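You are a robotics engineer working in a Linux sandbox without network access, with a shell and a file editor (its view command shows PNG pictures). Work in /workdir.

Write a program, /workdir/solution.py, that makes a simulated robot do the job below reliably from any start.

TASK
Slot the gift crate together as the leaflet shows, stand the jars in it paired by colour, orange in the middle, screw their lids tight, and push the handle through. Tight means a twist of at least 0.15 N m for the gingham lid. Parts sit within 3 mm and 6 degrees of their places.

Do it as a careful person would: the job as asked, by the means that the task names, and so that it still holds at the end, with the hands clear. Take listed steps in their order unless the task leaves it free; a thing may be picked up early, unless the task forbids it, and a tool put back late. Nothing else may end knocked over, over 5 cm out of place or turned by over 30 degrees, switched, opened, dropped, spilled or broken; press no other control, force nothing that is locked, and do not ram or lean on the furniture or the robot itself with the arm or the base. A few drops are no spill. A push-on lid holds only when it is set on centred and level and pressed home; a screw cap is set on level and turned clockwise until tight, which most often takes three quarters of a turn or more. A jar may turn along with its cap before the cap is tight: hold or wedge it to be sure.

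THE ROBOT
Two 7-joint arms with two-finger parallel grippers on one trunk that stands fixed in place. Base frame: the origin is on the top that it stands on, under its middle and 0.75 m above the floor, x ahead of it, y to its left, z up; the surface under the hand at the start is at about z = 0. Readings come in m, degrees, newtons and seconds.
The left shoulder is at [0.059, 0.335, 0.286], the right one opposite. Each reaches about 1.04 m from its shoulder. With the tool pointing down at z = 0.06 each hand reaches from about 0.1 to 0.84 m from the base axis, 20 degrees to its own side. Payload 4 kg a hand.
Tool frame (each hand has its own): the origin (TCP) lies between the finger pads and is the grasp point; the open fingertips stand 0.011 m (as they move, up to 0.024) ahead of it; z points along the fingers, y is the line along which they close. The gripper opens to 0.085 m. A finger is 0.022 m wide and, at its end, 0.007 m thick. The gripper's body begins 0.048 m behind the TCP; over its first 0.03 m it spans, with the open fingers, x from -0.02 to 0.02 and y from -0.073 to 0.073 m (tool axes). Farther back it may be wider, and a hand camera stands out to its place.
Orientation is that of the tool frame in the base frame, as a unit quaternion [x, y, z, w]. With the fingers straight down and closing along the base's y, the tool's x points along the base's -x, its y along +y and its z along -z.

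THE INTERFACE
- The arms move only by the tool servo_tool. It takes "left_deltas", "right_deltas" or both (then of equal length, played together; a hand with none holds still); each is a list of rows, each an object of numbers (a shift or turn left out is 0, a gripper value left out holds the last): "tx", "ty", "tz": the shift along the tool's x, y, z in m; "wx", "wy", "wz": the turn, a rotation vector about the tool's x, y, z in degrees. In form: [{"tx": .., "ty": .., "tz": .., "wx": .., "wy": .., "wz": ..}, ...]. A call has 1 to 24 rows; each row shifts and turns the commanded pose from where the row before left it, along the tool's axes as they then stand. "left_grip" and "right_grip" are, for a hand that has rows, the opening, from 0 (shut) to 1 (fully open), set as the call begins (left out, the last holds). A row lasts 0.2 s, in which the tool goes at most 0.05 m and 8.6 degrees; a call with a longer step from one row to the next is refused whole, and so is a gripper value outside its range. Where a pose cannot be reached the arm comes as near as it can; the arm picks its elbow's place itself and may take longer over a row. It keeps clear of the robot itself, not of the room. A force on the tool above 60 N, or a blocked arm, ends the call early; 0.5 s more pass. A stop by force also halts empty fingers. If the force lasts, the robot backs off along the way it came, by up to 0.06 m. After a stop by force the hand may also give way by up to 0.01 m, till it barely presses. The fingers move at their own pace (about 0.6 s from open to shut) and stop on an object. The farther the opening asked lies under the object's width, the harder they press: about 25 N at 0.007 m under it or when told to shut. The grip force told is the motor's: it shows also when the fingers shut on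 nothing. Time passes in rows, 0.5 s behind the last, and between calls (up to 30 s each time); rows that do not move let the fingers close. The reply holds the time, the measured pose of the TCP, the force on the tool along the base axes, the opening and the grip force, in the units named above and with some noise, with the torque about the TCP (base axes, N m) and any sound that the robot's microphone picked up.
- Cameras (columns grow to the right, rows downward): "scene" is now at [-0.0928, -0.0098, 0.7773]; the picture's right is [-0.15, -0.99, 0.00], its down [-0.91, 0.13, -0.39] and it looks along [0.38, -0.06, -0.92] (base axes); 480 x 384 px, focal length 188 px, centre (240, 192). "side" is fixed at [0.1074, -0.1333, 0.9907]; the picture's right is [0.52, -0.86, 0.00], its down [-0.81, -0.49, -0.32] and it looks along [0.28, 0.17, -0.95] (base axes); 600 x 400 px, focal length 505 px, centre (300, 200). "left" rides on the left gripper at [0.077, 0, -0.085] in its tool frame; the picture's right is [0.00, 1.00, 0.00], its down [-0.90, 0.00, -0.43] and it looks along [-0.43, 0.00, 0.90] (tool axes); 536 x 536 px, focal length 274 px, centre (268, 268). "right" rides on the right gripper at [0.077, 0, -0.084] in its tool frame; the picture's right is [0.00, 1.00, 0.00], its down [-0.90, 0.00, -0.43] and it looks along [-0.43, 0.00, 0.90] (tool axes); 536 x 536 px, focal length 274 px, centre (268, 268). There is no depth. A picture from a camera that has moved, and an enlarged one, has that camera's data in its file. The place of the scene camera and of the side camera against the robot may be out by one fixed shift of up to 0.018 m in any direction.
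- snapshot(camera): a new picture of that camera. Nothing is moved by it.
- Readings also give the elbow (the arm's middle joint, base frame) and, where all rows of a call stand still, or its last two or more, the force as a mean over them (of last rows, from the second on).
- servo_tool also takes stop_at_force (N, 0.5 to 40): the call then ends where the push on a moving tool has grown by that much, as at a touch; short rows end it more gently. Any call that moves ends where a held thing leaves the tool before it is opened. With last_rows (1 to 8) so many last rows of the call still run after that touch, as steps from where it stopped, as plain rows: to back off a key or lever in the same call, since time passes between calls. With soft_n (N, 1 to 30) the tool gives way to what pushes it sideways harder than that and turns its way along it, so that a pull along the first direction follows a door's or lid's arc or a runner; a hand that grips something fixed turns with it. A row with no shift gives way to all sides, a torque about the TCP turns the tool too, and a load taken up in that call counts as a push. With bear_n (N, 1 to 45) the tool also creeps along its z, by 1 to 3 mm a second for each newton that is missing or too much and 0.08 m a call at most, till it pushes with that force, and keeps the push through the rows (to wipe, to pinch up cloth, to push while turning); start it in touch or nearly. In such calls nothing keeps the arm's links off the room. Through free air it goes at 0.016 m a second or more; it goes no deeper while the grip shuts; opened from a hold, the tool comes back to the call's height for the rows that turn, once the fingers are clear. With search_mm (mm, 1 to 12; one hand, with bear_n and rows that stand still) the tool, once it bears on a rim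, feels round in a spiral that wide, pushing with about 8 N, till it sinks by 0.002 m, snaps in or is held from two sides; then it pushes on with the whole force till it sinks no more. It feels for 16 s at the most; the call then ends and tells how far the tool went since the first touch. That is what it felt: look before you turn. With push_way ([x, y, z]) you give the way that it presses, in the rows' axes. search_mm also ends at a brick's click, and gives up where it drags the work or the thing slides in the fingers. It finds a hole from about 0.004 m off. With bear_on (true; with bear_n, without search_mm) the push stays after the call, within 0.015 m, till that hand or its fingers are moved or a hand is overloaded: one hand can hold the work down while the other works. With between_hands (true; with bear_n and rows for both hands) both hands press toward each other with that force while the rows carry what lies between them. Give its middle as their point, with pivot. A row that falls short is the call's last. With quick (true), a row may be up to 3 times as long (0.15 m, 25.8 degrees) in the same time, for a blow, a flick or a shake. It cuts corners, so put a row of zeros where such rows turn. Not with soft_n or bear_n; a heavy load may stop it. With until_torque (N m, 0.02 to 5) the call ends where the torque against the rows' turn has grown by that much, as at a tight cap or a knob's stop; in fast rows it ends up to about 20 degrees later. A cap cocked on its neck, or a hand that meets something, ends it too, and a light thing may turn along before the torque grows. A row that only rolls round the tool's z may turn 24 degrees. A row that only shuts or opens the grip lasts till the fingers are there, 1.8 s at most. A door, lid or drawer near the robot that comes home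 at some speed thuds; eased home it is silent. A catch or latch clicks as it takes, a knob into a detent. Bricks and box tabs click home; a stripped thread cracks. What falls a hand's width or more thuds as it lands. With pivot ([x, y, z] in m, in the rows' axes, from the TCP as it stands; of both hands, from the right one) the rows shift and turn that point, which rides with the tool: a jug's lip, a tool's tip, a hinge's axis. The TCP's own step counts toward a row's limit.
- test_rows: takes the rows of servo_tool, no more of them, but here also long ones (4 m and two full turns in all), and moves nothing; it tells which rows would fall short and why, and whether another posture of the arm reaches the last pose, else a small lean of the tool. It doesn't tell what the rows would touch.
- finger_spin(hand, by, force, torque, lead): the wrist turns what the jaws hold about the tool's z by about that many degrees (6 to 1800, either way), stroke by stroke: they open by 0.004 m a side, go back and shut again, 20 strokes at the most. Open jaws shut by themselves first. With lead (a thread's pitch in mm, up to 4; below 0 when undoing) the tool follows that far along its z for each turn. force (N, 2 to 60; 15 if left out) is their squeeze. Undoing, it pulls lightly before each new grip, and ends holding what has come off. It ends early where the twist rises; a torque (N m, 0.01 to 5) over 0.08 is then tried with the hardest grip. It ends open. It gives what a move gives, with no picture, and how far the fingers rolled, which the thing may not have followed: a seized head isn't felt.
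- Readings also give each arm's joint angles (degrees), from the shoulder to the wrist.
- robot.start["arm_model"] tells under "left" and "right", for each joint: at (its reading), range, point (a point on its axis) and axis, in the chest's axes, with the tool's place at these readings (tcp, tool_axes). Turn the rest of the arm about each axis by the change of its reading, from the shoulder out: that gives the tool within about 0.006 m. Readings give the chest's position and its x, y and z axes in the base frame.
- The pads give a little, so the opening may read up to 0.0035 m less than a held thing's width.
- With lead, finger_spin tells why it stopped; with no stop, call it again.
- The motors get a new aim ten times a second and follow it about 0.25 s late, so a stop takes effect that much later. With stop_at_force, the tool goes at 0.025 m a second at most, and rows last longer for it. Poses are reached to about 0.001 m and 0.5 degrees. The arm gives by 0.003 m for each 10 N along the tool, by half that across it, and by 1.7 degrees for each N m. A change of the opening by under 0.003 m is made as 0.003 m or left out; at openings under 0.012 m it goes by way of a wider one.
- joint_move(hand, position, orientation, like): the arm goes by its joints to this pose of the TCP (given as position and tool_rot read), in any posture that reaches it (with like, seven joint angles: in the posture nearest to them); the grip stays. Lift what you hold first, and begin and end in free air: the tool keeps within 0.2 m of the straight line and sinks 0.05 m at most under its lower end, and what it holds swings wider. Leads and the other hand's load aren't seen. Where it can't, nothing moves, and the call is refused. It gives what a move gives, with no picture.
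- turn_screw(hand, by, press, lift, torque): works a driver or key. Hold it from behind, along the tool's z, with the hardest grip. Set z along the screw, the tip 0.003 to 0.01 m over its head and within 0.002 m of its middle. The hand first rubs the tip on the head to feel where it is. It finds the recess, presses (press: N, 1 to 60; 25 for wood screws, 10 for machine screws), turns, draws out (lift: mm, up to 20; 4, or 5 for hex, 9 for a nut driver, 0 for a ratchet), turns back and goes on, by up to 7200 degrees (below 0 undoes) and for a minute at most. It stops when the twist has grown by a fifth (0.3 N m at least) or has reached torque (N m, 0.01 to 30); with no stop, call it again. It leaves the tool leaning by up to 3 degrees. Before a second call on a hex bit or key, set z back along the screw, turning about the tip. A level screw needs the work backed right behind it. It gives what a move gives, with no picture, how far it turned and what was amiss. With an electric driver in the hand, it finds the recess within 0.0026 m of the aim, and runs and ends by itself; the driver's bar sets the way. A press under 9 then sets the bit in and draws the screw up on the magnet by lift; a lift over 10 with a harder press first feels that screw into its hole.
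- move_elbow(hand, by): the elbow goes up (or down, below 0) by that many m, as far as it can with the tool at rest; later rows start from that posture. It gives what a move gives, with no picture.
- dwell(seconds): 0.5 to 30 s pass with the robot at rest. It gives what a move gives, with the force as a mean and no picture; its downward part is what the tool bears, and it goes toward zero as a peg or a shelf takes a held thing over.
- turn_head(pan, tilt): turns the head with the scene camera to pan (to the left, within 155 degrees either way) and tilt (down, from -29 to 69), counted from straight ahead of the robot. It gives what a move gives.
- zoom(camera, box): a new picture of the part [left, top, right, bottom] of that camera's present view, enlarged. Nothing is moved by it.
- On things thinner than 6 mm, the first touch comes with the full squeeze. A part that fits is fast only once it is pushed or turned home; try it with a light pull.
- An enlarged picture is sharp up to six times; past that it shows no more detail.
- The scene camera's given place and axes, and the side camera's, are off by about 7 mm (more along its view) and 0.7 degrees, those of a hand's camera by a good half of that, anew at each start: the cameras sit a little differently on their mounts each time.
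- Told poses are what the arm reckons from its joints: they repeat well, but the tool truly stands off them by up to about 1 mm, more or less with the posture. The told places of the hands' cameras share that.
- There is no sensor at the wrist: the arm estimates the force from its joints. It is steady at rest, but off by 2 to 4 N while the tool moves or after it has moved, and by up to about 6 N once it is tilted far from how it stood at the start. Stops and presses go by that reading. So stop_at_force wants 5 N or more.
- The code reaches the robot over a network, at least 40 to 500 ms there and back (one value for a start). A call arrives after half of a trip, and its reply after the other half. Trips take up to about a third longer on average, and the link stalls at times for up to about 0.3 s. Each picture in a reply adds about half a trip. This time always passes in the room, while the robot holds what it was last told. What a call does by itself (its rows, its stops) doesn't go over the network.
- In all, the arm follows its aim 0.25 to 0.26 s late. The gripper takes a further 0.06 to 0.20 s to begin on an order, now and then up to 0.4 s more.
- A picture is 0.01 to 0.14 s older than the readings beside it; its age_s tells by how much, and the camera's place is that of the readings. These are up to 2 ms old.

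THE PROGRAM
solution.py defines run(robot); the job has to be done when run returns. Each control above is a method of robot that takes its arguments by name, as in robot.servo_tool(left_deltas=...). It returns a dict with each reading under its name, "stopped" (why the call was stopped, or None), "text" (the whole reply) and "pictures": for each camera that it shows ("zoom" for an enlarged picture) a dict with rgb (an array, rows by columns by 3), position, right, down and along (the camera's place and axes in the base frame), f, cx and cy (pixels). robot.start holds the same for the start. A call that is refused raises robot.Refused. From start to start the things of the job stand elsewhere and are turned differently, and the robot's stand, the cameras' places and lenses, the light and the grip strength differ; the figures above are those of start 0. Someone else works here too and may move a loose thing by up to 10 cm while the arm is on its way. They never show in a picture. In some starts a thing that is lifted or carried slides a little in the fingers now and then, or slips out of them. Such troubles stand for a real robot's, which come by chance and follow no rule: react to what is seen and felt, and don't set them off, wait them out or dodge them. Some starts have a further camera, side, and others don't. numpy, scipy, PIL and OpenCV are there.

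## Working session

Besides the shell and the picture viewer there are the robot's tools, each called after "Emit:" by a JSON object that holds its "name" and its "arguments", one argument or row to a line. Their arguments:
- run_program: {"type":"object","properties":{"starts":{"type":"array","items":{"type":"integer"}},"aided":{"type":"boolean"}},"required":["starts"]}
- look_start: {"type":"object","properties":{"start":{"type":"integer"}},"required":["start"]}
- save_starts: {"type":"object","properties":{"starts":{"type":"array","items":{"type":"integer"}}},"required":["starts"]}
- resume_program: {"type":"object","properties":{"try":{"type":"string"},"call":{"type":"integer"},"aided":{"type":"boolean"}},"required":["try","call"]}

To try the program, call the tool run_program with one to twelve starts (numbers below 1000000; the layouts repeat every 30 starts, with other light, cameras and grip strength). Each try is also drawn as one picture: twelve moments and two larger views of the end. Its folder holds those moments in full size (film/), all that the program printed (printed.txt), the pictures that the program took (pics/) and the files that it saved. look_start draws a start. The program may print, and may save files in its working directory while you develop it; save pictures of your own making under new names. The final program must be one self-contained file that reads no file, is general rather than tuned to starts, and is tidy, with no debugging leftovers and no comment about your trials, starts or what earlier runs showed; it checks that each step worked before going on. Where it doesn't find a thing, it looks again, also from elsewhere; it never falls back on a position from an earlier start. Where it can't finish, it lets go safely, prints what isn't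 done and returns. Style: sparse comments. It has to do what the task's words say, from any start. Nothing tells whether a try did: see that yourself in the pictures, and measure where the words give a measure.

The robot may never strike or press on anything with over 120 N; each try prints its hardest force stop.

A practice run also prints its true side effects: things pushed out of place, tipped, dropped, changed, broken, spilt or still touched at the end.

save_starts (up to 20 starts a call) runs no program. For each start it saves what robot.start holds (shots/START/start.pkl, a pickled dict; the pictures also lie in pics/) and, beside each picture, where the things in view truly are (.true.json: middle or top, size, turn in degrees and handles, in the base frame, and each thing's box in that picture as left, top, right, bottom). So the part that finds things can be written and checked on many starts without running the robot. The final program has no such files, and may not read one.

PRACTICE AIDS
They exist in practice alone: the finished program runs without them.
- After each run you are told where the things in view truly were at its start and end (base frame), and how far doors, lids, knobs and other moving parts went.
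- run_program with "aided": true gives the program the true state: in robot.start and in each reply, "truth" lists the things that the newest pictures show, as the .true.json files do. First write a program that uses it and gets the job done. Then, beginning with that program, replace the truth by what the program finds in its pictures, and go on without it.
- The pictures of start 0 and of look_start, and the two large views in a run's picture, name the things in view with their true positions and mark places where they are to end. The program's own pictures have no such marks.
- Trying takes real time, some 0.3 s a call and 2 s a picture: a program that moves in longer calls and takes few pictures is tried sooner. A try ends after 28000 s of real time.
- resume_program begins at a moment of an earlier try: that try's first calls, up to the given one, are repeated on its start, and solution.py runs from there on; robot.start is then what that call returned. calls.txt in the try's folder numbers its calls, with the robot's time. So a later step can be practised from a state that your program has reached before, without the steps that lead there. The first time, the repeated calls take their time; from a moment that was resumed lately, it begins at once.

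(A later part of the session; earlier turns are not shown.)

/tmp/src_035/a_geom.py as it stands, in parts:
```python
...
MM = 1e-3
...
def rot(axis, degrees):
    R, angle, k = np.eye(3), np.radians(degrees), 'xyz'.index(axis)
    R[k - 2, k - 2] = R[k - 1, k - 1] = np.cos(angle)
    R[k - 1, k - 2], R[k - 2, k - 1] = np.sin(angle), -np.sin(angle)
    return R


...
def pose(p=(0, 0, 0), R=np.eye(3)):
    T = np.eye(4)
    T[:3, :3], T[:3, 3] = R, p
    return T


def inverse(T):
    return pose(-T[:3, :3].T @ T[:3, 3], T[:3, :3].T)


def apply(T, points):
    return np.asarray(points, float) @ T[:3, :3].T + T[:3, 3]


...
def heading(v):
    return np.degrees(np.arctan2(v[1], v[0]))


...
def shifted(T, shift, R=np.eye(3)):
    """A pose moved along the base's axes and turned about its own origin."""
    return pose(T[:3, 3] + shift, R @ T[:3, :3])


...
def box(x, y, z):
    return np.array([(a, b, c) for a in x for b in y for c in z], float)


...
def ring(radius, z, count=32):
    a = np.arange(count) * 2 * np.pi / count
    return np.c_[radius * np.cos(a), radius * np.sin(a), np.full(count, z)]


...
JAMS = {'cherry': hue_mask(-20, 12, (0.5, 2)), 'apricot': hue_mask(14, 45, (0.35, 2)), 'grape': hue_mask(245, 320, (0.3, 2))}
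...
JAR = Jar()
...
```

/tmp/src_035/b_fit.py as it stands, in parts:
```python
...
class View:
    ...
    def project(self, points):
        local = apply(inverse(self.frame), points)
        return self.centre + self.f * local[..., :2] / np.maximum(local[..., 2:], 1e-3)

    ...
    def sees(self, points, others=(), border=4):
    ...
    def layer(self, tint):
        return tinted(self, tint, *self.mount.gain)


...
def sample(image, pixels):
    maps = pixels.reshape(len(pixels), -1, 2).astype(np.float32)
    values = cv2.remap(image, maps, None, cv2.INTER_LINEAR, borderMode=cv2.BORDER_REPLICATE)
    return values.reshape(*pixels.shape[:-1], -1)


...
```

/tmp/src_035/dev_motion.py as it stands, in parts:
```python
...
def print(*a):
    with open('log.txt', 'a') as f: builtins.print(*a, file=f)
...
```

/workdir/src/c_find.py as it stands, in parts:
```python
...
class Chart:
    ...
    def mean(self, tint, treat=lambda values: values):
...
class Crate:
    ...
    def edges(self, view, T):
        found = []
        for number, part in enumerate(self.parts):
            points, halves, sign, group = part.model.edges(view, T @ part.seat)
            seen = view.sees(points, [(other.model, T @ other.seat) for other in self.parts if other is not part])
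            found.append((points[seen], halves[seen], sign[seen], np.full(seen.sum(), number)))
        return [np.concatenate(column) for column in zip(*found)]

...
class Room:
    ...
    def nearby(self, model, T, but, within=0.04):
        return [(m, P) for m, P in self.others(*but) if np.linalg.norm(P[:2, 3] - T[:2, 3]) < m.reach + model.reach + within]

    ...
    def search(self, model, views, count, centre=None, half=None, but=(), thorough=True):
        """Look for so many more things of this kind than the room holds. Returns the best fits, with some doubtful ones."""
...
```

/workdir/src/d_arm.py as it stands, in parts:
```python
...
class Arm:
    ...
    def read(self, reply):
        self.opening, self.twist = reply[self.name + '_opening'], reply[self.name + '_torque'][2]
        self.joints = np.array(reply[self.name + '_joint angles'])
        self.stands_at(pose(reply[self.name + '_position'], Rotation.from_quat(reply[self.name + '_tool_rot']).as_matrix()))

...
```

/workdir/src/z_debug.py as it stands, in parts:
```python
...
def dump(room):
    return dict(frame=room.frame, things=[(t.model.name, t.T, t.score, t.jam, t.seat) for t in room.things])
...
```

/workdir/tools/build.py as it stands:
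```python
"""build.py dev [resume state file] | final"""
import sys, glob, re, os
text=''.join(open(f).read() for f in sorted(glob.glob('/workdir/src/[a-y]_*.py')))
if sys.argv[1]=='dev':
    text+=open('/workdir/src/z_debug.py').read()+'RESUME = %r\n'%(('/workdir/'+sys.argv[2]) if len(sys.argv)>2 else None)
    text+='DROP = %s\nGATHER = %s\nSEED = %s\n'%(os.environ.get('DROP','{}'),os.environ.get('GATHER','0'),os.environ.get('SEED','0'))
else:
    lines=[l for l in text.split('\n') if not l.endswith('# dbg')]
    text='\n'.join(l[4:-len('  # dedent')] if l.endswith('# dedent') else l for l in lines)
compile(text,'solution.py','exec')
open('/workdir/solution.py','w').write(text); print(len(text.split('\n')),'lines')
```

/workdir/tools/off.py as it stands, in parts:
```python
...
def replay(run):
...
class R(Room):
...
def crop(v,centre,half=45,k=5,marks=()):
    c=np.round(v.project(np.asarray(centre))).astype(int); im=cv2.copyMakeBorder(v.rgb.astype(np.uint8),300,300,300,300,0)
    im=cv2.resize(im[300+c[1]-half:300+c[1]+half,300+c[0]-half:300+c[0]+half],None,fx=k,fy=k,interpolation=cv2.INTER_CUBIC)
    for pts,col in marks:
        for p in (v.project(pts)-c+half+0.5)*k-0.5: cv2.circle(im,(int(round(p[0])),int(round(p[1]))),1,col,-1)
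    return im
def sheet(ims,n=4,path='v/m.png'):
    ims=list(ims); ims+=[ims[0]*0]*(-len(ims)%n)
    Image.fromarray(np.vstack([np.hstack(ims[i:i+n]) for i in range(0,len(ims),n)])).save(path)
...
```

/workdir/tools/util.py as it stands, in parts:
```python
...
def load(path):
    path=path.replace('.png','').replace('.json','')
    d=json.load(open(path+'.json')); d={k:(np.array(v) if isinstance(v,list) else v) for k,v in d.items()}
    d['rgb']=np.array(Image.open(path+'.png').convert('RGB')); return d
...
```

```bash
cd /workdir && cat > tools/lids.py <<'EOF'
import re,sys,glob
for run in sys.argv[1:]:
    L=open(run+'/log.txt').read().split('\n'); step=None; cur=None; jars={}
    for l in L:
        m=re.search(r'=== step (\d+)',l)
        if m:
            if cur: print(cur)
            step=int(m.group(1)); cur=('%s %d'%(run[-3:],step)) if 13<=step<=18 else None; n=0; pl=0
        if cur is None: continue
        m=re.search(r' held (0\.\d+|1\.\d+) lid .*tilt ([\d.]+)',l)
        if m and n<1: cur+=' h%s/%s'%m.groups()
        m=re.search(r'locate jar (\S+)',l)
        if m and n<1: cur+=' j%.2f'%float(m.group(1))
        m=re.search(r' lowered (\S+) (\S+) (\S+)$',l)
        if m and 'lid' not in l: n+=1; cur+=' L%.1f'%(1000*float(m.group(3))) if n<6 else ''
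        m=re.search(r' (jar jar|lowered lid|placed \S+ lid) \[([^\]]*)\]',l)
        if m:
            p=[float(x) for x in m.group(2).split()]
            if m.group(1)=='jar jar': j=p
            elif m.group(1).startswith('placed') and not pl: pl=1; cur+=' placed %s d(%.1f %.1f z%.1f)'%(m.group(1).split()[1],p[0]-j[0],p[1]-j[1],p[2]); 
EOF
python3 tools/lids.py runs/037_*
```

```text
120 13 h0.77/0.4 h0.77/0.5 j0.80 L-0.1 placed 0.71 d(0.2 1.3 z73.0)
120 14 h0.74/0.6 h0.76/0.4 j0.78 L0.4 placed 0.70 d(0.2 -0.3 z72.9)
120 15 h0.84/0.4 h0.77/0.3 j0.84 L0.4 placed 0.76 d(0.0 -0.3 z73.5)
120 16 h0.83/0.4 h0.67/0.3 j0.87 L0.0 placed 0.73 d(0.2 0.6 z73.6)
120 17 h0.77/0.1 h0.74/0.1 j0.79 L-0.3 placed 0.65 d(-0.4 -0.2 z72.5)
120 18 h0.82/0.4 h0.78/0.4 j0.87 L-0.2 placed 0.70 d(0.6 -0.1 z72.9)
121 13 h0.76/0.2 h0.70/0.3 j0.81 L-0.3 placed 0.66 d(0.0 0.0 z73.7)
121 14 h0.67/0.7 h0.71/0.4 j0.82 L2.8 L-0.6 placed 0.68 d(-1.3 -1.2 z70.7)
121 15 h0.82/0.5 h0.67/0.6 j0.82 L0.0 placed 0.76 d(-0.3 -0.6 z73.6)
121 16 h0.82/0.4 h0.72/0.4 j0.91 L-0.1 placed 0.71 d(0.0 0.0 z73.4)
121 17 h0.77/0.2 h0.78/0.3 j0.95 L-0.2 placed 0.66 d(-0.5 0.3 z73.0)
121 18 h0.77/0.6 h0.78/0.1 j0.88 L0.1 placed 0.67 d(-0.3 0.6 z73.6)
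122 13 h0.91/0.1 h0.90/0.1 j0.93 L-0.9 placed 0.80 d(0.0 0.9 z72.2)
122 14 h0.81/0.4 h0.84/0.3 j0.81 L3.9 L0.6 placed 0.85 d(1.2 -0.9 z71.7)
122 15 h0.72/1.0 h0.70/0.1 j0.80 L4.5 L5.4 L0.7 placed 0.91 d(-0.1 -1.0 z73.3)
122 16 h0.92/0.3 h0.90/0.1 j0.81 L5.1 L5.1 L4.0 L0.4 placed 0.90 d(-0.6 -0.7 z73.4)
122 17 h0.90/0.1 h0.89/0.1 j0.94 L-0.5 placed 0.85 d(-0.1 -0.5 z72.5)
122 18 h0.00/37.9 h0.92/0.2 h0.90/0.1 j0.81 L-0.4 placed 0.83 d(0.3 0.2 z72.3)
123 13 h0.79/0.3 h0.72/0.3 j0.82 L0.8 placed 0.66 d(-0.1 -0.1 z74.1)
124 13 h0.83/0.8 h0.77/0.1 j0.79 L0.1 placed 0.74 d(1.2 0.6 z73.8)
124 14 h0.79/0.3 h0.77/0.4 j0.81 L-0.3 placed 0.72 d(-0.3 -0.5 z72.5)
124 15 h0.81/0.2 h0.82/0.5 j0.75 L-0.2 placed 0.81 d(0.0 -0.5 z73.1)
124 16 h0.86/0.2 h0.72/0.4 j0.83 L0.1 placed 0.82 d(0.0 0.0 z73.5)
124 17 h0.85/0.2 h0.83/0.4 j0.95 L-0.3 placed 0.81 d(-0.2 -0.4 z72.9)
124 18 h0.87/0.3 h0.85/0.1 j0.90 L-0.7 placed 0.66 d(0.4 1.0 z72.9)
126 13 h0.71/0.3 h0.64/0.2 j0.76 L-0.0 placed 0.65 d(0.6 0.3 z73.8)
126 14 h0.66/1.4 h0.65/0.4 j0.75 L0.5 placed 0.69 d(0.5 0.5 z73.1)
126 15 h0.70/0.6 h0.69/0.2 j0.86 L0.1 placed 0.71 d(0.3 0.1 z73.3)
126 16 h0.65/0.3 h0.64/0.2 j0.84 L0.1 placed 0.73 d(3.3 -1.6 z73.9)
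126 17 h0.81/0.1 h0.70/0.2 j0.79 L0.3 placed 0.71 d(-0.1 1.2 z73.9)
126 18 h0.73/0.4 h0.69/0.2 j0.87 L0.0 placed 0.63 d(0.4 0.4 z73.7)
127 13 h0.82/0.2 h0.74/0.3 j0.83 L-0.2 placed 0.68 d(0.2 0.5 z73.3)
127 14 h0.79/0.4 h0.73/0.3 j0.81 L-0.4 placed 0.68 d(1.0 -0.4 z72.5)
127 15 h0.82/0.4 h0.81/0.3 j0.76 L-0.4 placed 0.75 d(-0.3 0.5 z72.9)
127 16 h0.77/0.6 h0.78/0.4 j0.83 L0.1 placed 0.79 d(0.5 0.0 z73.7)
127 17 h0.79/0.2 h0.75/0.2 j0.82 L-0.4 placed 0.70 d(-0.5 -0.4 z73.0)
127 18 h0.79/0.2 h0.78/0.2 j0.86 L-0.3 placed 0.76 d(-0.3 0.3 z71.6)
128 13 h0.70/0.2 h0.65/0.5 j0.81 L-0.3 placed 0.63 d(-0.1 -0.5 z73.1)
128 14 h0.85/0.4 h0.88/0.3 j0.88 L-0.9 placed 0.73 d(-0.4 0.1 z72.1)
128 15 h0.67/0.4 h0.69/0.7 j0.73 L-0.5 placed 0.79 d(0.5 0.1 z72.3)
128 16 h0.66/0.4 h0.70/0.1 j0.78 L-0.7 placed 0.76 d(0.7 0.6 z73.8)
128 17 h0.74/0.3 h0.71/0.3 j0.94 L-0.2 placed 0.64 d(1.3 -0.2 z73.3)
128 18 h0.83/0.5 h0.73/0.6 j0.65 L-0.6 placed 0.72 d(0.0 -0.2 z73.1)
129 13 h0.87/0.9 h0.84/0.1 j0.77 L-0.6 placed 0.75 d(1.0 -0.6 z72.3)
129 14 h0.86/0.9 h0.84/0.5 j0.86 L-0.4 placed 0.76 d(0.5 0.3 z73.2)
129 15 h0.87/0.1 h0.79/0.1 j0.83 L-1.0 placed 0.87 d(0.4 0.9 z72.6)
129 16 h0.85/0.3 h0.86/0.4 j0.80 L0.1 placed 0.94 d(2.7 -2.0 z74.2)
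129 17 h0.91/0.4 h0.90/0.2 j0.94 L-0.6 placed 0.87 d(-0.4 -0.6 z71.7)
129 18 h0.91/0.1 h0.90/0.3 j0.91 L-0.6 placed 0.79 d(0.5 -0.3 z71.8)
131 13 h0.84/0.2 h0.82/0.5 j0.90 L0.1 placed 0.73 d(0.0 0.7 z73.1)
131 14 h0.76/0.3 h0.78/0.3 j0.80 L0.7 placed 0.77 d(0.3 -1.3 z72.5)
131 15 h0.86/0.4 h0.73/0.5 j0.78 L0.1 placed 0.84 d(0.6 0.1 z73.8)
131 16 h0.79/0.1 h0.77/0.2 j0.78 L5.1 L4.3 L2.8 L2.2 placed 0.25 d(5.0 -1.4 z75.2) L-0.4
131 17 h0.88/0.5 h0.85/0.3 j0.94 L0.0 placed 0.74 d(-0.7 -1.0 z73.0)
131 18 h0.78/0.3 h0.75/0.3 j0.75 L-0.1 placed 0.72 d(0.6 -0.1 z73.0)
```

```bash
cd /workdir && grep -c "jar jar err" runs/0[23]*/log.txt | grep -v ":0" | tr '\n' ' '; echo; grep -h "jar jar err" runs/03[0-6]*/log.txt | cut -c1-110 | head -70
```

```text
runs/023_start4/log.txt:4 runs/024_start4/log.txt:1 runs/027_start13/log.txt:4 runs/028_start1/log.txt:3 runs/028_start14/log.txt:8 runs/028_start7/log.txt:6 runs/030_start10/log.txt:7 runs/031_start0/log.txt:8 runs/031_start13/log.txt:8 runs/031_start2/log.txt:6 runs/031_start3/log.txt:6 runs/031_start5/log.txt:6 runs/031_start6/log.txt:4 runs/031_start8/log.txt:6 runs/031_start9/log.txt:8 runs/032_start2/log.txt:4 runs/033_start12/log.txt:8 runs/033_start15/log.txt:10 runs/033_start16/log.txt:10 runs/033_start17/log.txt:6 runs/033_start18/log.txt:5 runs/033_start20/log.txt:6 runs/033_start21/log.txt:7 runs/033_start4/log.txt:6 runs/035_start10/log.txt:6 runs/035_start22/log.txt:6 runs/035_start23/log.txt:5 runs/035_start24/log.txt:6 runs/035_start25/log.txt:7 
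414 806 jar jar err [0.7 0.9 0.1] true [0.369 0.057 0.047] yaw 1.6/-90.0 tilt 0.1/0
498 960 jar jar err [1.3 0.4 0.1] true [0.313 0.06  0.047] yaw 88.9/88.0 tilt 0.1/0
566 1081 jar jar err [ 1.1 -0.2 -0. ] true [ 0.368 -0.001  0.047] yaw 84.8/174.0 tilt 0.1/0
626 1194 jar jar err [0.3 0.5 0.1] true [0.312 0.004 0.047] yaw -94.2/176.0 tilt 0.3/0
681 1296 jar jar err [ 1.  -0.1 -0. ] true [ 0.366 -0.055  0.047] yaw 87.5/-4.0 tilt 0.2/0
758 1424 jar jar err [ 2.7 -0.5  0.1] true [ 0.308 -0.051  0.047] yaw -3.1/-93.0 tilt 0.1/0
765 1434 jar jar err [0.7 0.1 0.1] true [ 0.308 -0.051  0.047] yaw -3.0/-93.0 tilt 0.1/0
432 771 jar jar err [ 0.9  1.1 -0.1] true [0.368 0.055 0.047] yaw -6.1/-89.0 tilt 0.1/0
439 779 jar jar err [ 0.7  1.5 -0.1] true [0.368 0.055 0.047] yaw -6.7/-89.0 tilt 0.1/0
523 908 jar jar err [ 0.5  1.4 -0. ] true [0.311 0.056 0.047] yaw 91.3/2.0 tilt 0.1/0
586 1007 jar jar err [-0.3  0.4 -0.1] true [ 0.368 -0.001  0.047] yaw 0.7/-90.0 tilt 0.2/0
652 1108 jar jar err [0.8 0.4 0.1] true [0.311 0.    0.047] yaw 89.0/-1.0 tilt 0.4/0
709 1199 jar jar err [ 0.8  0.  -0.1] true [ 0.368 -0.056  0.047] yaw 91.6/0.0 tilt 0.1/0
784 1304 jar jar err [-2.1  0.2  0. ] true [ 0.311 -0.057  0.047] yaw -0.1/-90.0 tilt 0.1/0
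791 1312 jar jar err [0.4 0.2 0. ] true [ 0.311 -0.057  0.047] yaw 0.1/-90.0 tilt 0.1/0
444 780 jar jar err [-0.2 -0.  -0. ] true [0.369 0.056 0.047] yaw -3.4/90.0 tilt 0.0/0
451 788 jar jar err [-0.2 -0.6 -0. ] true [0.369 0.056 0.047] yaw -5.6/90.0 tilt 0.0/0
540 923 jar jar err [-0.6 -0.5 -0.1] true [0.311 0.056 0.047] yaw 3.4/-88.0 tilt 0.1/0
622 1049 jar jar err [ 0.3 -0.3 -0. ] true [ 0.368 -0.001  0.047] yaw -1.1/-92.0 tilt 0.1/0
680 1147 jar jar err [ 0.2  2.2 -0.1] true [ 0.312 -0.001  0.047] yaw 90.8/1.0 tilt 0.2/0
687 1155 jar jar err [ 0.8 -0.4 -0.1] true [ 0.312 -0.001  0.047] yaw 89.7/1.0 tilt 0.2/0
744 1243 jar jar err [ 0.1 -0.8 -0. ] true [ 0.369 -0.057  0.047] yaw -178.4/1.0 tilt 0.1/0
839 1384 jar jar err [ 0.5  0.4 -0.1] true [ 0.31  -0.056  0.047] yaw 0.1/-92.0 tilt 0.1/0
436 717 jar jar err [-0.2 -0.9 -0.2] true [0.369 0.057 0.047] yaw -4.3/90.0 tilt 0.2/0
518 842 jar jar err [-0.6 -0.8 -0.1] true [0.311 0.055 0.047] yaw 96.3/1.0 tilt 0.1/0
601 973 jar jar err [ 0.3 -0.5 -0.1] true [ 0.368 -0.001  0.047] yaw 0.5/-180.0 tilt 0.1/0
659 1064 jar jar err [ 0.3 -0.2  0.1] true [ 0.312 -0.001  0.047] yaw -90.6/180.0 tilt 0.2/0
716 1150 jar jar err [2.3 0.1 0.1] true [ 0.369 -0.057  0.047] yaw 89.3/-1.0 tilt 0.1/0
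723 1158 jar jar err [-0.4  0.3 -0. ] true [ 0.369 -0.057  0.047] yaw 89.3/-1.0 tilt 0.1/0
456 747 jar jar err [0.3 0.9 0. ] true [0.369 0.055 0.047] yaw -0.4/-90.0 tilt 0.1/0
550 900 jar jar err [-1.6 -0.4  0. ] true [0.311 0.056 0.047] yaw 90.8/91.0 tilt 0.1/0
665 1052 jar jar err [ 0.2 -0.3 -0. ] true [ 0.369 -0.001  0.047] yaw -0.2/89.0 tilt 0.1/0
726 1142 jar jar err [-0.4 -0.1  0.1] true [ 0.312 -0.001  0.047] yaw -89.1/-178.0 tilt 0.2/0
803 1252 jar jar err [-0.3 -0.7 -0. ] true [ 0.37  -0.056  0.047] yaw 90.3/-1.0 tilt 0.1/0
886 1369 jar jar err [-0.5 -0.8  0. ] true [ 0.312 -0.057  0.047] yaw -0.4/-91.0 tilt 0.1/0
451 753 jar jar err [-0.3 -0.5 -0.3] true [0.369 0.056 0.047] yaw -1.9/-86.0 tilt 0.3/0
544 896 jar jar err [-0.1 -0.9 -0.3] true [0.311 0.056 0.047] yaw 89.5/92.0 tilt 0.4/0
606 1000 jar jar err [ 2.2  2.1 -0.1] true [ 0.369 -0.002  0.047] yaw 0.0/-91.0 tilt 0.4/0
613 1008 jar jar err [ 0.7 -0.7 -0.1] true [ 0.369 -0.002  0.047] yaw -2.2/-91.0 tilt 0.3/0
671 1098 jar jar err [ 0.6 -0.4  0.1] true [0.312 0.    0.047] yaw 89.6/0.0 tilt 0.3/0
735 1196 jar jar err [-0.  -1.4  0. ] true [ 0.37  -0.057  0.047] yaw 91.4/1.0 tilt 0.1/0
440 758 jar jar err [-0.1  0.3  0.1] true [0.369 0.055 0.047] yaw -1.5/-90.0 tilt 0.1/0
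511 875 jar jar err [-0.1  0.2 -0. ] true [0.311 0.056 0.047] yaw 91.8/-179.0 tilt 0.1/0
601 1014 jar jar err [-3.2  0.6 -0. ] true [ 0.368 -0.001  0.047] yaw 178.9/-2.0 tilt 0.1/0
608 1022 jar jar err [-0.8  0.1  0. ] true [ 0.368 -0.001  0.047] yaw 178.7/-1.0 tilt 0.0/0
419 687 jar jar err [-0.1  0.3 -0.2] true [0.368 0.057 0.047] yaw -2.0/0.0 tilt 0.2/0
484 796 jar jar err [ 0.8  0.3 -0.2] true [0.311 0.055 0.047] yaw 89.4/0.0 tilt 0.3/0
545 899 jar jar err [ 0.6  0.3 -0.1] true [ 0.368 -0.001  0.047] yaw -90.4/179.0 tilt 0.4/0
606 992 jar jar err [ 0.6  0.5 -0.1] true [0.312 0.    0.047] yaw 92.1/0.0 tilt 0.3/0
663 1079 jar jar err [ 0.2 -0.2  0. ] true [ 0.369 -0.056  0.047] yaw 91.1/-1.0 tilt 0.1/0
740 1189 jar jar err [0.  0.3 0.1] true [ 0.312 -0.056  0.047] yaw -0.8/-90.0 tilt 0.2/0
418 706 jar jar err [ 0.1 -1.1  0.1] true [0.369 0.056 0.047] yaw -1.6/-90.0 tilt 0.2/0
477 797 jar jar err [-0.8  0.7 -0.2] true [0.312 0.055 0.047] yaw 90.6/1.0 tilt 0.2/0
549 910 jar jar err [-0.5  0.2 -0. ] true [ 0.369 -0.001  0.047] yaw 91.0/0.0 tilt 0.2/0
607 1002 jar jar err [-0.1  3.9  0. ] true [ 0.312 -0.001  0.047] yaw 4.2/-91.0 tilt 0.2/0
614 1010 jar jar err [-0.   4.3  0.1] true [ 0.312 -0.001  0.047] yaw 4.5/-91.0 tilt 0.4/0
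621 1018 jar jar err [-0.7  0.5  0.1] true [ 0.312 -0.001  0.047] yaw 0.7/-91.0 tilt 0.3/0
678 1104 jar jar err [-0.8 -0.5 -0.2] true [ 0.369 -0.056  0.047] yaw 89.3/-2.0 tilt 0.2/0
772 1234 jar jar err [0.3 0.1 0.1] true [ 0.311 -0.057  0.047] yaw -1.3/-91.0 tilt 0.1/0
824 1306 jar jar err [ 1.6 -0.2  0.2] true [ 0.311 -0.057  0.047] yaw -0.3/-92.0 tilt 0.1/0
831 1314 jar jar err [ 0.2 -0.9  0.1] true [ 0.311 -0.057  0.047] yaw -0.0/-92.0 tilt 0.1/0
838 1322 jar jar err [ 1.6 -0.6  0.1] true [ 0.311 -0.057  0.047] yaw -1.2/-92.0 tilt 0.1/0
845 1330 jar jar err [ 1.4 -0.7  0.2] true [ 0.311 -0.057  0.047] yaw -1.1/-92.0 tilt 0.1/0
434 764 jar jar err [1.2 1.3 0. ] true [0.369 0.056 0.047] yaw -4.5/90.0 tilt 0.1/0
511 885 jar jar err [ 1.2  0.3 -0.1] true [0.312 0.056 0.047] yaw -0.4/-89.0 tilt 0.2/0
591 1010 jar jar err [ 4.  -0.3 -0. ] true [ 0.369 -0.001  0.047] yaw -0.9/-91.0 tilt 0.1/0
598 1018 jar jar err [ 1.6 -0.7 -0. ] true [ 0.369 -0.001  0.047] yaw -1.6/-91.0 tilt 0.1/0
659 1113 jar jar err [ 1.1 -0.9 -0.1] true [0.313 0.    0.047] yaw 0.4/-90.0 tilt 0.1/0
716 1204 jar jar err [ 2.9 -1.2  0. ] true [ 0.369 -0.057  0.047] yaw 89.3/0.0 tilt 0.1/0
723 1212 jar jar err [ 0.8 -1.3 -0. ] true [ 0.369 -0.057  0.047] yaw 89.8/0.0 tilt 0.0/0
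```

```bash
cd /workdir && python3 tools/build.py dev && cat > tools/jarset.py <<'EOF'
from off import *
import re,glob
out=[]
for run in sorted(glob.glob('runs/03[1-5]_start*')):
    L=open(run+'/log.txt').read().split('\n')
    rows=[l for l in L if ' jar jar err' in l]
    if not rows: continue
    try: vs=replay(run)
    except Exception as e: print(run,e); continue
    for l in rows:
        c=int(l.split()[0]); k=[i for i,v in enumerate(vs) if v.call<=c][-1]
        true=np.array([float(x) for x in re.search(r'true \[([^\]]*)\]',l).group(1).split()])
        err=np.array([float(x) for x in re.search(r'err \[([^\]]*)\]',l).group(1).split()])
        tyaw=float(re.search(r'yaw \S+/(\S+)',l).group(1))
        if not (vs[k].info['held'] and vs[k-1].info['held']): continue
        t=min([t for t in vs[k-1].info['truth'] if 'jar' in t['name']],key=lambda t:np.linalg.norm(t['centre']-true))
        out.append(dict(run=run,call=c,k=k,true=np.array(t['centre']),tyaw=tyaw,err=err))
pickle.dump(out,open('v/jarset.pkl','wb')); print(len(out)); print(t)
e=np.array([np.hypot(*o['err'][:2]) for o in out]); print(np.percentile(e,[50,75,90,95]))
EOF
python3 tools/jarset.py
```

```text
2576 lines
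144
{'name': 'little grape jam jar', 'centre': [0.311, -0.056, 0.047], 'size': [0.044, 0.044, 0.052], 'yaw': -90.0, 'tilt': 0, 'foot_top_z': [0.021, 0.073]}
[0.995  1.5066 2.2742 3.1329]
```

```bash
cd /workdir && sed -n '/^def stubs/,/^class Jar/p' src/a_geom.py; sed -n '/^class Thing/,/^class Chart/p' src/c_find.py | head -50; sed -n '/^class Crate/,/^def /p' src/c_find.py | head -50
```

```text
def stubs(a, b, sign, group, sides=(UP, UP)):
    """Edge stubs along lines, in mm: middle, half length, sign, group and two ways that must both point to the eye."""
    counts = np.ceil(np.linalg.norm(b - a, axis=1) / 9).astype(int)
    line = np.repeat(np.arange(len(a)), counts)
    steps = (b - a)[line] / counts[line, None]
    middles = a[line] + steps * (np.arange(len(line)) - np.searchsorted(line, line) + 0.5)[:, None]
    rest = (np.broadcast_to(column, (len(a), width))[line] for column, width in zip((sign, group, *sides), (1, 1, 3, 3)))
    return np.hstack([middles * MM, steps * 0.35 * MM, *rest])


def loop(points, sign, group, way, radial=0):
    """Stubs round a closed line that shows from one way; with radial, only on its near (1) or far (-1) side."""
    following = np.roll(points, -1, axis=0)
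    return stubs(points, following, sign, group, (way, 1.5 * radial * unit((points + following) * [1, 1, 0]) if radial else way))


def checks(size, radius, z):
    """Stubs of a gingham pattern with a corner in the middle."""
    k, j = np.array([(k, j) for k in range(-6, 7) for j in range(-6, 6) if (j + k) % 2 and np.hypot(k, j + 0.5) * size < radius]).T
    a, b = (np.c_[k * size, (j + part) * size, np.full(len(k), z)] for part in (0.07, 0.93))
    sign = (1 - 2 * (k % 2))[:, None]
    return [stubs(a, b, sign, 2), stubs(b[:, [1, 0, 2]], a[:, [1, 0, 2]], sign, 3)]


class Round(Solid):
    """A turned part about z, origin in its middle, seen by its silhouette and by marks on it. Sizes in mm."""

    def __init__(self, name, pieces, tint, sign=0, marks=(), folds=1):
        super().__init__([piece * MM for piece in pieces])
        self.name, self.tint, self.sign, self.marks = name, tint, sign, np.vstack([np.zeros((0, 14)), *marks])
        self.height = np.ptp(self.corners[:, 2])
        self.turns = [rot('z', 360 * k / folds) for k in range(folds)]

    def silhouette(self, view, T, corners):
        order = cv2.convexHull(view.project(apply(T, corners)).astype(np.float32), clockwise=True, returnPoints=False)[:, 0]
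        return corners[order] / MM, corners[np.roll(order, -1)] / MM

    def showing(self, marks, eye):
        sight = unit(eye - marks[:, :3])
        return marks[np.minimum((sight * marks[:, 8:11]).sum(1), (sight * marks[:, 11:]).sum(1)) > 0.3]

    def lines(self, view, T, eye):
        a, b = self.silhouette(view, T, self.corners)
        ends = np.sign(a[:, 2:]) * (np.abs(a - b)[:, 2:] < 9) * (self.height > 0.1)
        return np.vstack([self.showing(self.marks, eye), stubs(a, b, self.sign, 5 + ends)])

    def edges(self, view, T):
        rows = self.lines(view, T, apply(inverse(T), view.eye))
        return apply(T, rows[:, :3]), rows[:, 3:6] @ T[:3, :3].T, rows[:, 6], rows[:, 7]


class Jar(Round):
class Thing:
    """Something on the table. Once it is part of the crate, seat is its pose in the crate's frame."""

    def __init__(self, model, T, score=1.0):
        self.model, self.T, self.score = model, T, score
        self.jam = self.seat = None
        self.tries = 0

    @property
    def place(self):
        return self.T[:3, 3]

    def overlaps(self, other):
        core = self.model.skin[::7] * 0.7
        inside = other.model.distance(apply(inverse(other.T) @ self.T, np.vstack([core, core / 2]))) < 1 * MM
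        return inside.mean() > 0.15


class Crate:
    """The plates that stand in the crate so far, as one model."""

    def __init__(self, parts):
        self.parts, self.tint = parts, shade

    def edges(self, view, T):
        found = []
        for number, part in enumerate(self.parts):
            points, halves, sign, group = part.model.edges(view, T @ part.seat)
            seen = view.sees(points, [(other.model, T @ other.seat) for other in self.parts if other is not part])
            found.append((points[seen], halves[seen], sign[seen], np.full(seen.sum(), number)))
        return [np.concatenate(column) for column in zip(*found)]

    def likeliest(self, views, T, places, others, count):
        """Of these places and yaws near the pose T, the ones that lay most edges on edges."""
        merit = np.zeros(len(places))
        for view in views:
            points, halves = self.edges(view, T)[:2]
            seen = view.sees(points, others)
            if seen.any():
                normal = unit((view.project(points + halves) - view.project(points - halves))[seen, ::-1] * [1, -1])
                local, image = apply(inverse(T), points[seen]), cv2.GaussianBlur(view.layer(shade), (0, 0), 2)
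                pixels = np.array([view.project(apply(pose([*place[:2], 0], rot('z', yaw)), local)) for place, yaw in places])
                step = sample(image, pixels + 1.5 * normal) - sample(image, pixels - 1.5 * normal)
                merit += np.sqrt(np.linalg.norm(step, axis=2)).sum(1)
        return [places[k] for k in np.argsort(-merit)[:count]]


class Rummage:
    """A search for a thing that may lie any way round, by the edges that the known things do not explain."""

class Crate:
    """The plates that stand in the crate so far, as one model."""

    def __init__(self, parts):
        self.parts, self.tint = parts, shade

    def edges(self, view, T):
        found = []
        for number, part in enumerate(self.parts):
            points, halves, sign, group = part.model.edges(view, T @ part.seat)
            seen = view.sees(points, [(other.model, T @ other.seat) for other in self.parts if other is not part])
            found.append((points[seen], halves[seen], sign[seen], np.full(seen.sum(), number)))
        return [np.concatenate(column) for column in zip(*found)]

    def likeliest(self, views, T, places, others, count):
        """Of these places and yaws near the pose T, the ones that lay most edges on edges."""
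        merit = np.zeros(len(places))
        for view in views:
            points, halves = self.edges(view, T)[:2]
            seen = view.sees(points, others)
            if seen.any():
                normal = unit((view.project(points + halves) - view.project(points - halves))[seen, ::-1] * [1, -1])
                local, image = apply(inverse(T), points[seen]), cv2.GaussianBlur(view.layer(shade), (0, 0), 2)
                pixels = np.array([view.project(apply(pose([*place[:2], 0], rot('z', yaw)), local)) for place, yaw in places])
                step = sample(image, pixels + 1.5 * normal) - sample(image, pixels - 1.5 * normal)
                merit += np.sqrt(np.linalg.norm(step, axis=2)).sum(1)
        return [places[k] for k in np.argsort(-merit)[:count]]


class Rummage:
    """A search for a thing that may lie any way round, by the edges that the known things do not explain."""

    def __init__(self, room, views, centre, half, known):
        self.room, self.views, self.centre, self.half, self.known = room, views, centre, half, known
        self.free, self.grain = {}, {}
        for view in views:
            self.free[view] = view.uncovered.copy()
            for thing in known:
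                points, halves = thing.model.edges(view, thing.T)[:2]
                seen = view.sees(points, room.nearby(thing.model, thing.T, [thing]))
                ends = view.project(points[seen, None] + halves[seen, None] * [[-1.5], [1.5]])
                cv2.polylines(self.free[view], list(ends.round().astype(np.int32)), False, 0, 3)
            self.grain[view] = cv2.GaussianBlur(doubled(view.layer(shade)) * self.free[view][..., None], (0, 0), 1.5)

    def along(self, view, points, ways):
        """How strongly the picture has edges through these points that run these ways."""
        pixels = view.project(points)
        u, v = np.moveaxis(unit(view.project(points + ways) - pixels), -1, 0)
        grain = sample(self.grain[view], pixels)
        return grain[..., 0] * (u * u - v * v) - grain[..., 1] * 2 * u * v
```

```bash
cd /workdir && cat > tools/t3.py <<'EOF'
from off import *
D=pickle.load(open('v/jarset.pkl','rb')); D.sort(key=lambda o:-np.hypot(*o['err'][:2]))
ims=[]; cache={}
for o in D[:12]+D[60:64]:
    vs=cache.get(o['run']) or cache.setdefault(o['run'],replay(o['run']))
    v=vs[o['k']-1]; T=pose(o['true'],rot('z',o['tyaw']))
    p=JAR.edges(v,T)[0]; q=JAR.edges(v,shifted(T,o['err']*MM))[0]
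    im=crop(v,o['true']+[0,0,0.015],45,4,[(p,(0,255,0)),(q,(0,255,255))]).copy(); cv2.putText(im,'%s %d %s'%(o['run'][-7:],o['call'],o['err'][:2]),(4,16),0,0.5,(255,255,0),2); ims.append(im)
sheet(ims,4)
EOF
python3 tools/t3.py
```

```text
(no output)
```

View /workdir/v/m.png

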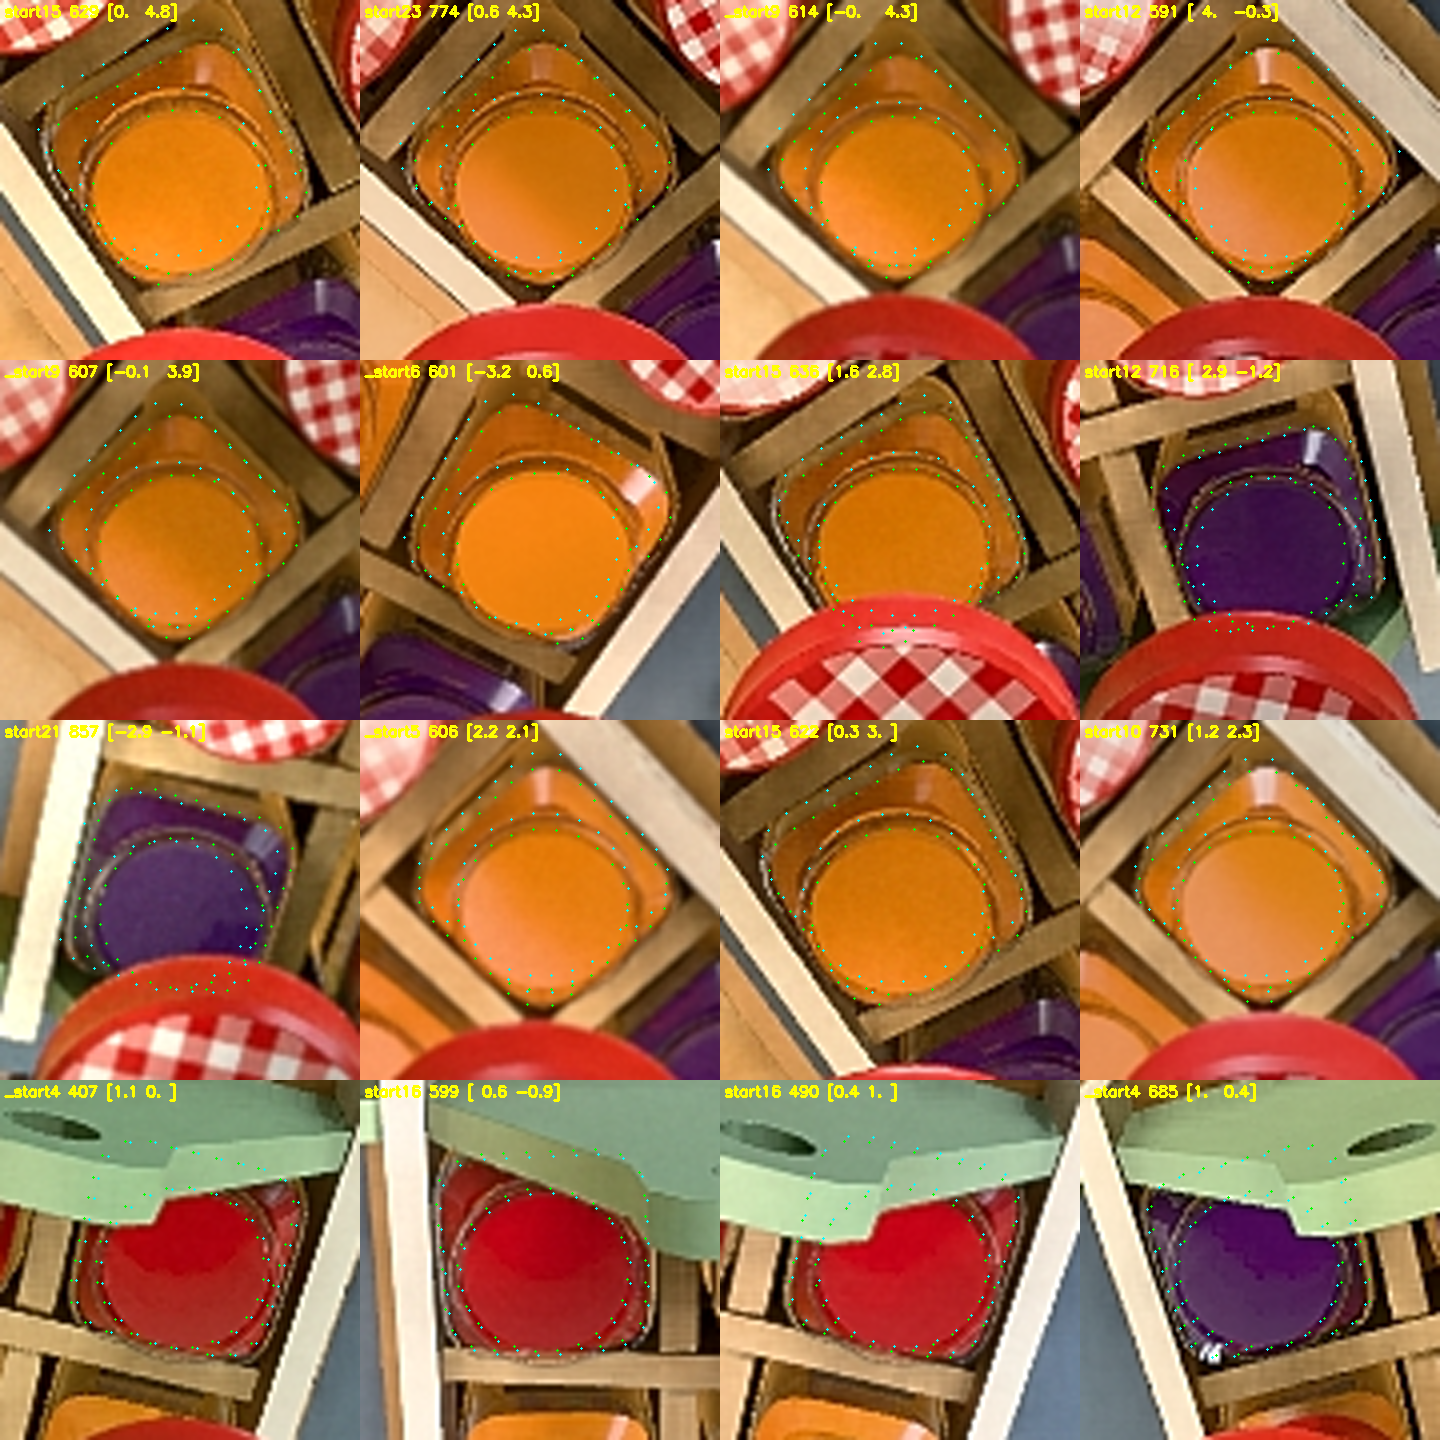

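```bash
cd /workdir && cat > tools/t3.py <<'EOF'
from off import *
D=pickle.load(open('v/jarset.pkl','rb'))
ims=[]; cache={}; out=[]
for o in D:
    vs=cache.get(o['run']) or cache.setdefault(o['run'],replay(o['run']))
    for v in vs[o['k']-1:o['k']+1]: v.info={k:v.info[k] for k in ('things','held','arm')} | {'truth':v.info['truth']}
    out.append(dict(o,views=[vs[o['k']-1],vs[o['k']]]))
    if len(cache)>1: cache.pop(next(iter(cache)))
pickle.dump(out,open('v/jarset2.pkl','wb'))
for o in out[::4]:
    v=o['views'][0]; c=o['true']+[0,0,0.0214]; a=heading(v.eye-c)
    g=np.mgrid[-28:28:0.25,-28:28:0.25].transpose(1,2,0)*MM
    P=c+(-g[...,:1])*rot('z',a)[:,0]+(-g[...,1:])*rot('z',a)[:,1]
    im=cv2.remap(v.rgb.astype(np.uint8),v.project(P).astype(np.float32),None,cv2.INTER_CUBIC)
    ims.append(im)
sheet(ims,6)
EOF
python3 tools/t3.py
```

```text
(no output)
```

View /workdir/v/m.png

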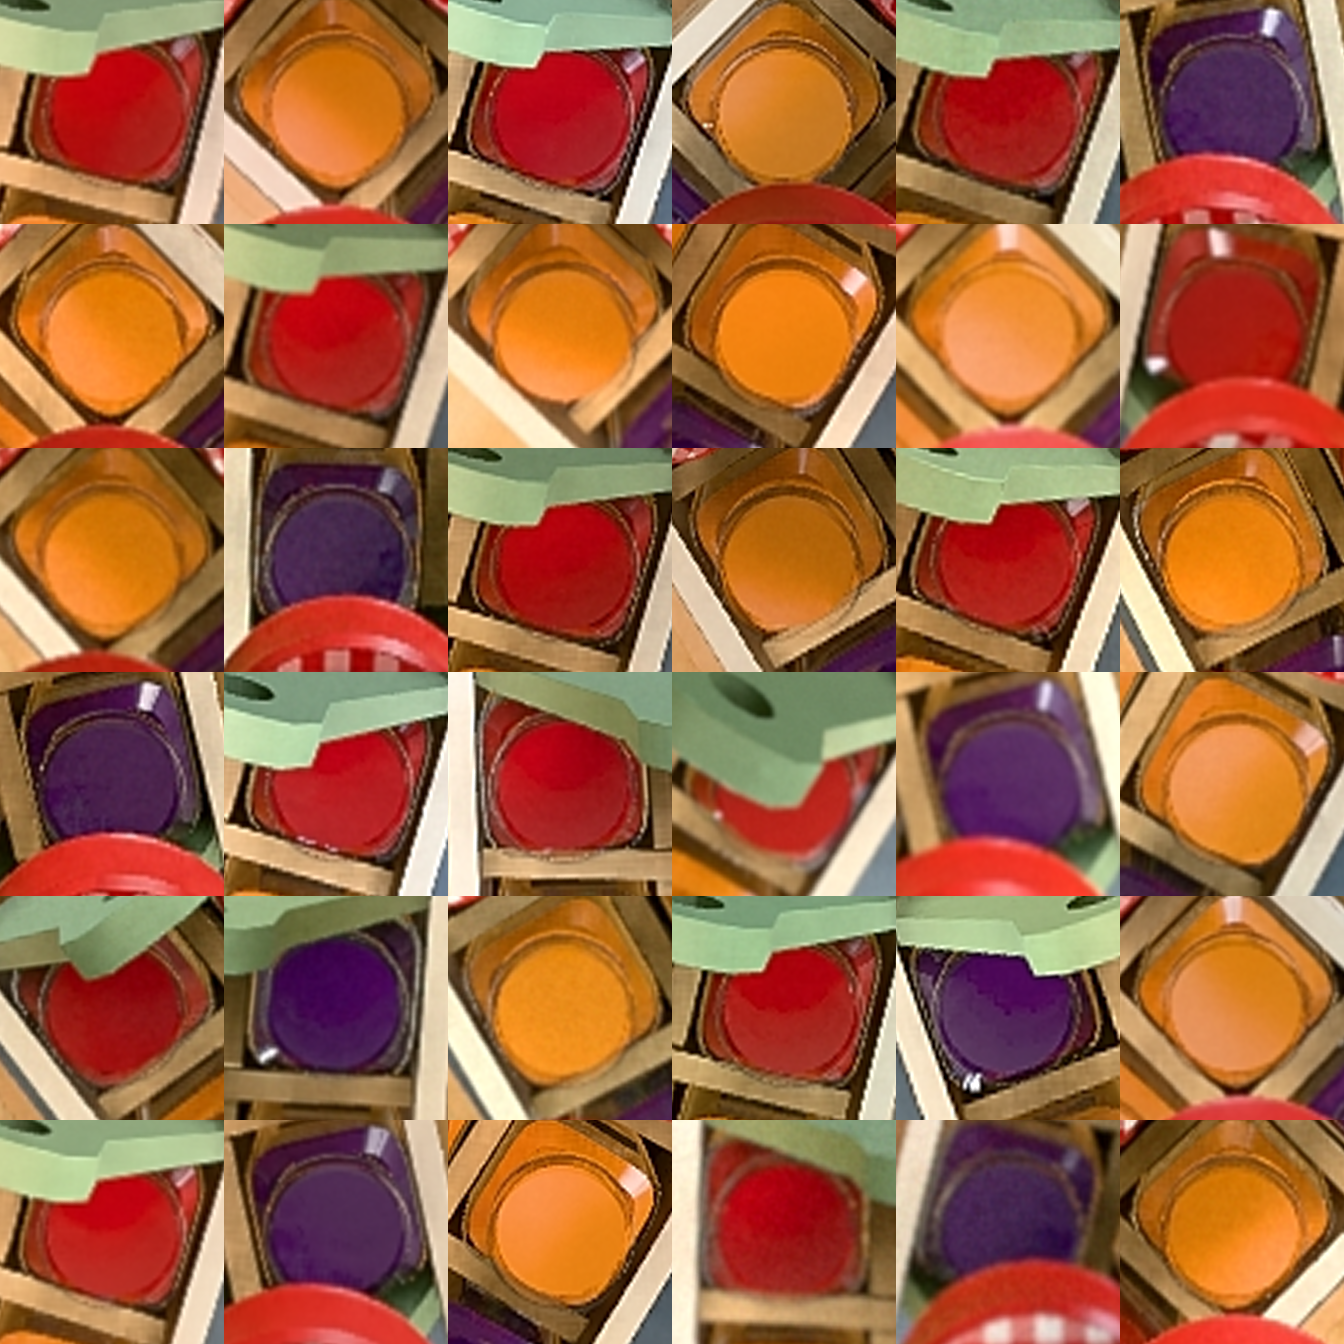

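```bash
cd /workdir && cat > tools/t3.py <<'EOF'
from off import *
D=pickle.load(open('v/jarset2.pkl','rb'))
def chroma(rgb):
    s=cv2.GaussianBlur(rgb,(0,0),0.5); return s.max(2)-s.min(2)
def chroma2(rgb):
    s=cv2.GaussianBlur(rgb,(0,0),0.5); return s.max(2)-0.6*s.min(2)
def value(rgb):
    s=cv2.GaussianBlur(rgb,(0,0),0.5); return s.max(2)
def disc(v,c,near,tint,rough,scale,r=16.55,d=0.8):
    circle=ring(1,0,60)
    seen=np.all([v.sees(c+circle*rr*MM,near) for rr in (14,19)],0)
    if seen.sum()<8: return None,0
    g=box(*[np.arange(-4,4.1,0.25)*MM]*2,(0,))
    radii=np.array([r-3.4,r-2.1,r-d,r+d])*MM
    P=c+g[:,None,None]+circle[seen][None,:,None]*radii[:,None]
    I=sample(v.layer(tint),v.project(P))[...,0]; I=I/np.median(I[len(I)//2,:,0])
    e=np.tanh((I[...,2]-I[...,3])/scale)-rough*np.tanh(np.abs(I[...,1]-I[...,0])/scale)-rough*np.tanh(np.abs(I[...,2]-I[...,1])/scale)*0.5
    return g,e.mean(1)
res={}
for o in D:
    v=o['views'][0]; room=R(v.info['things']); jar=min(room.things,key=lambda t:np.linalg.norm(t.place-o['true']))
    near=room.nearby(JAR,jar.T,[jar]); c=o['true']+[0,0,0.0214]
    res.setdefault('old',[]).append(o['err'][:2]); res.setdefault('before',[]).append((jar.place-o['true'])[:2]*1000)
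    s=apply(inverse(room.frame),o['true']); res.setdefault('nominal',[]).append((s[:2]*1000+[28,28])%56-[0,28]-[56*((s[0]*1000+28)%56>28),0])
    for tint in (chroma,chroma2,value):
        for rough in (0,0.5,1):
            for scale in (0.1,0.25):
                g,e=disc(v,c,near,tint,rough,scale)
                res.setdefault((tint.__name__,rough,scale),[]).append(g[e.argmax(),:2]*1000 if g is not None else [9,9])
for k,e in res.items():
    n=np.hypot(*np.array(e).T); print(k,np.percentile(n,[50,75,90,95,100]).round(2),(n>1.8).sum())
EOF
python3 tools/t3.py
```

```text
old [0.99 1.51 2.27 3.13 4.8 ] 20
before [1.6  2.33 3.08 3.36 4.76] 61
nominal [1.4  1.81 2.52 2.71 3.72] 38
('chroma', 0, 0.1) [1.31 1.78 2.21 2.46 4.19] 36
('chroma', 0, 0.25) [1.55 2.03 2.46 2.6  4.78] 53
('chroma', 0.5, 0.1) [1.25 1.82 2.73 3.25 4.03] 37
('chroma', 0.5, 0.25) [1.44 1.92 2.53 2.69 3.64] 41
('chroma', 1, 0.1) [1.26 2.02 3.29 3.63 4.42] 43
('chroma', 1, 0.25) [1.27 2.02 2.61 2.85 3.76] 43
('chroma2', 0, 0.1) [1.35 1.81 2.25 2.48 3.16] 39
('chroma2', 0, 0.25) [1.52 1.96 2.35 2.69 3.25] 50
('chroma2', 0.5, 0.1) [1.25 1.77 2.56 2.91 3.58] 35
('chroma2', 0.5, 0.25) [1.27 1.78 2.37 2.6  3.26] 36
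('chroma2', 1, 0.1) [1.25 1.78 2.99 3.34 3.82] 36
('chroma2', 1, 0.25) [1.26 1.77 2.51 3.14 4.37] 34
('value', 0, 0.1) [1.35 2.15 2.92 3.24 4.03] 51
('value', 0, 0.25) [1.46 2.3  3.19 3.39 4.03] 60
('value', 0.5, 0.1) [1.31 2.08 2.8  3.15 4.37] 51
('value', 0.5, 0.25) [1.35 2.12 2.57 3.04 3.61] 48
('value', 1, 0.1) [1.25 1.95 2.8  3.05 4.65] 46
('value', 1, 0.25) [1.25 1.81 2.57 3.03 4.85] 39
```

```bash
cd /workdir && cat >> tools/t3.py <<'EOF'
A=[rot('z',heading(o['views'][0].eye-o['true']))[:2,:2] for o in D]
jam=[min(R(o['views'][0].info['things']).things,key=lambda t:np.linalg.norm(t.place-o['true'])).jam for o in D]
for k in ('old',('chroma2',0,0.1),('chroma2',0.5,0.25),('chroma2',1,0.25)):
    e=np.array([x@a for x,a in zip(np.array(res[k]),A)])
    for j in JAMS: 
        m=np.array(jam)==j; print(k,j,np.median(e[m],0).round(2),(np.median(np.abs(e[m]-np.median(e[m],0)),0)*1.48).round(2),e[m].std(0).round(2))
EOF
python3 tools/t3.py | tail -12
```

```text
old cherry [ 0.25 -0.49] [0.89 0.84] [0.75 0.73]
old apricot [ 0.36 -0.18] [0.94 0.7 ] [1.37 1.13]
old grape [-0.3  -0.26] [0.75 1.06] [0.63 1.15]
('chroma2', 0, 0.1) cherry [-1.06 -0.53] [0.87 0.72] [0.83 0.71]
('chroma2', 0, 0.1) apricot [-0.9  -0.01] [0.57 0.68] [0.71 0.55]
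('chroma2', 0, 0.1) grape [-1.25  0.19] [1.22 0.72] [1.09 0.85]
('chroma2', 0.5, 0.25) cherry [-0.94 -0.49] [0.8  0.65] [0.73 0.66]
('chroma2', 0.5, 0.25) apricot [-0.88 -0.  ] [0.54 0.58] [0.71 0.57]
('chroma2', 0.5, 0.25) grape [-1.52 -0.11] [1.09 0.92] [1.24 0.9 ]
('chroma2', 1, 0.25) cherry [-0.63 -0.54] [0.86 0.68] [0.72 0.68]
('chroma2', 1, 0.25) apricot [-0.81 -0.  ] [0.63 0.64] [0.68 0.54]
('chroma2', 1, 0.25) grape [-1.62 -0.13] [1.51 0.9 ] [1.58 0.92]
```

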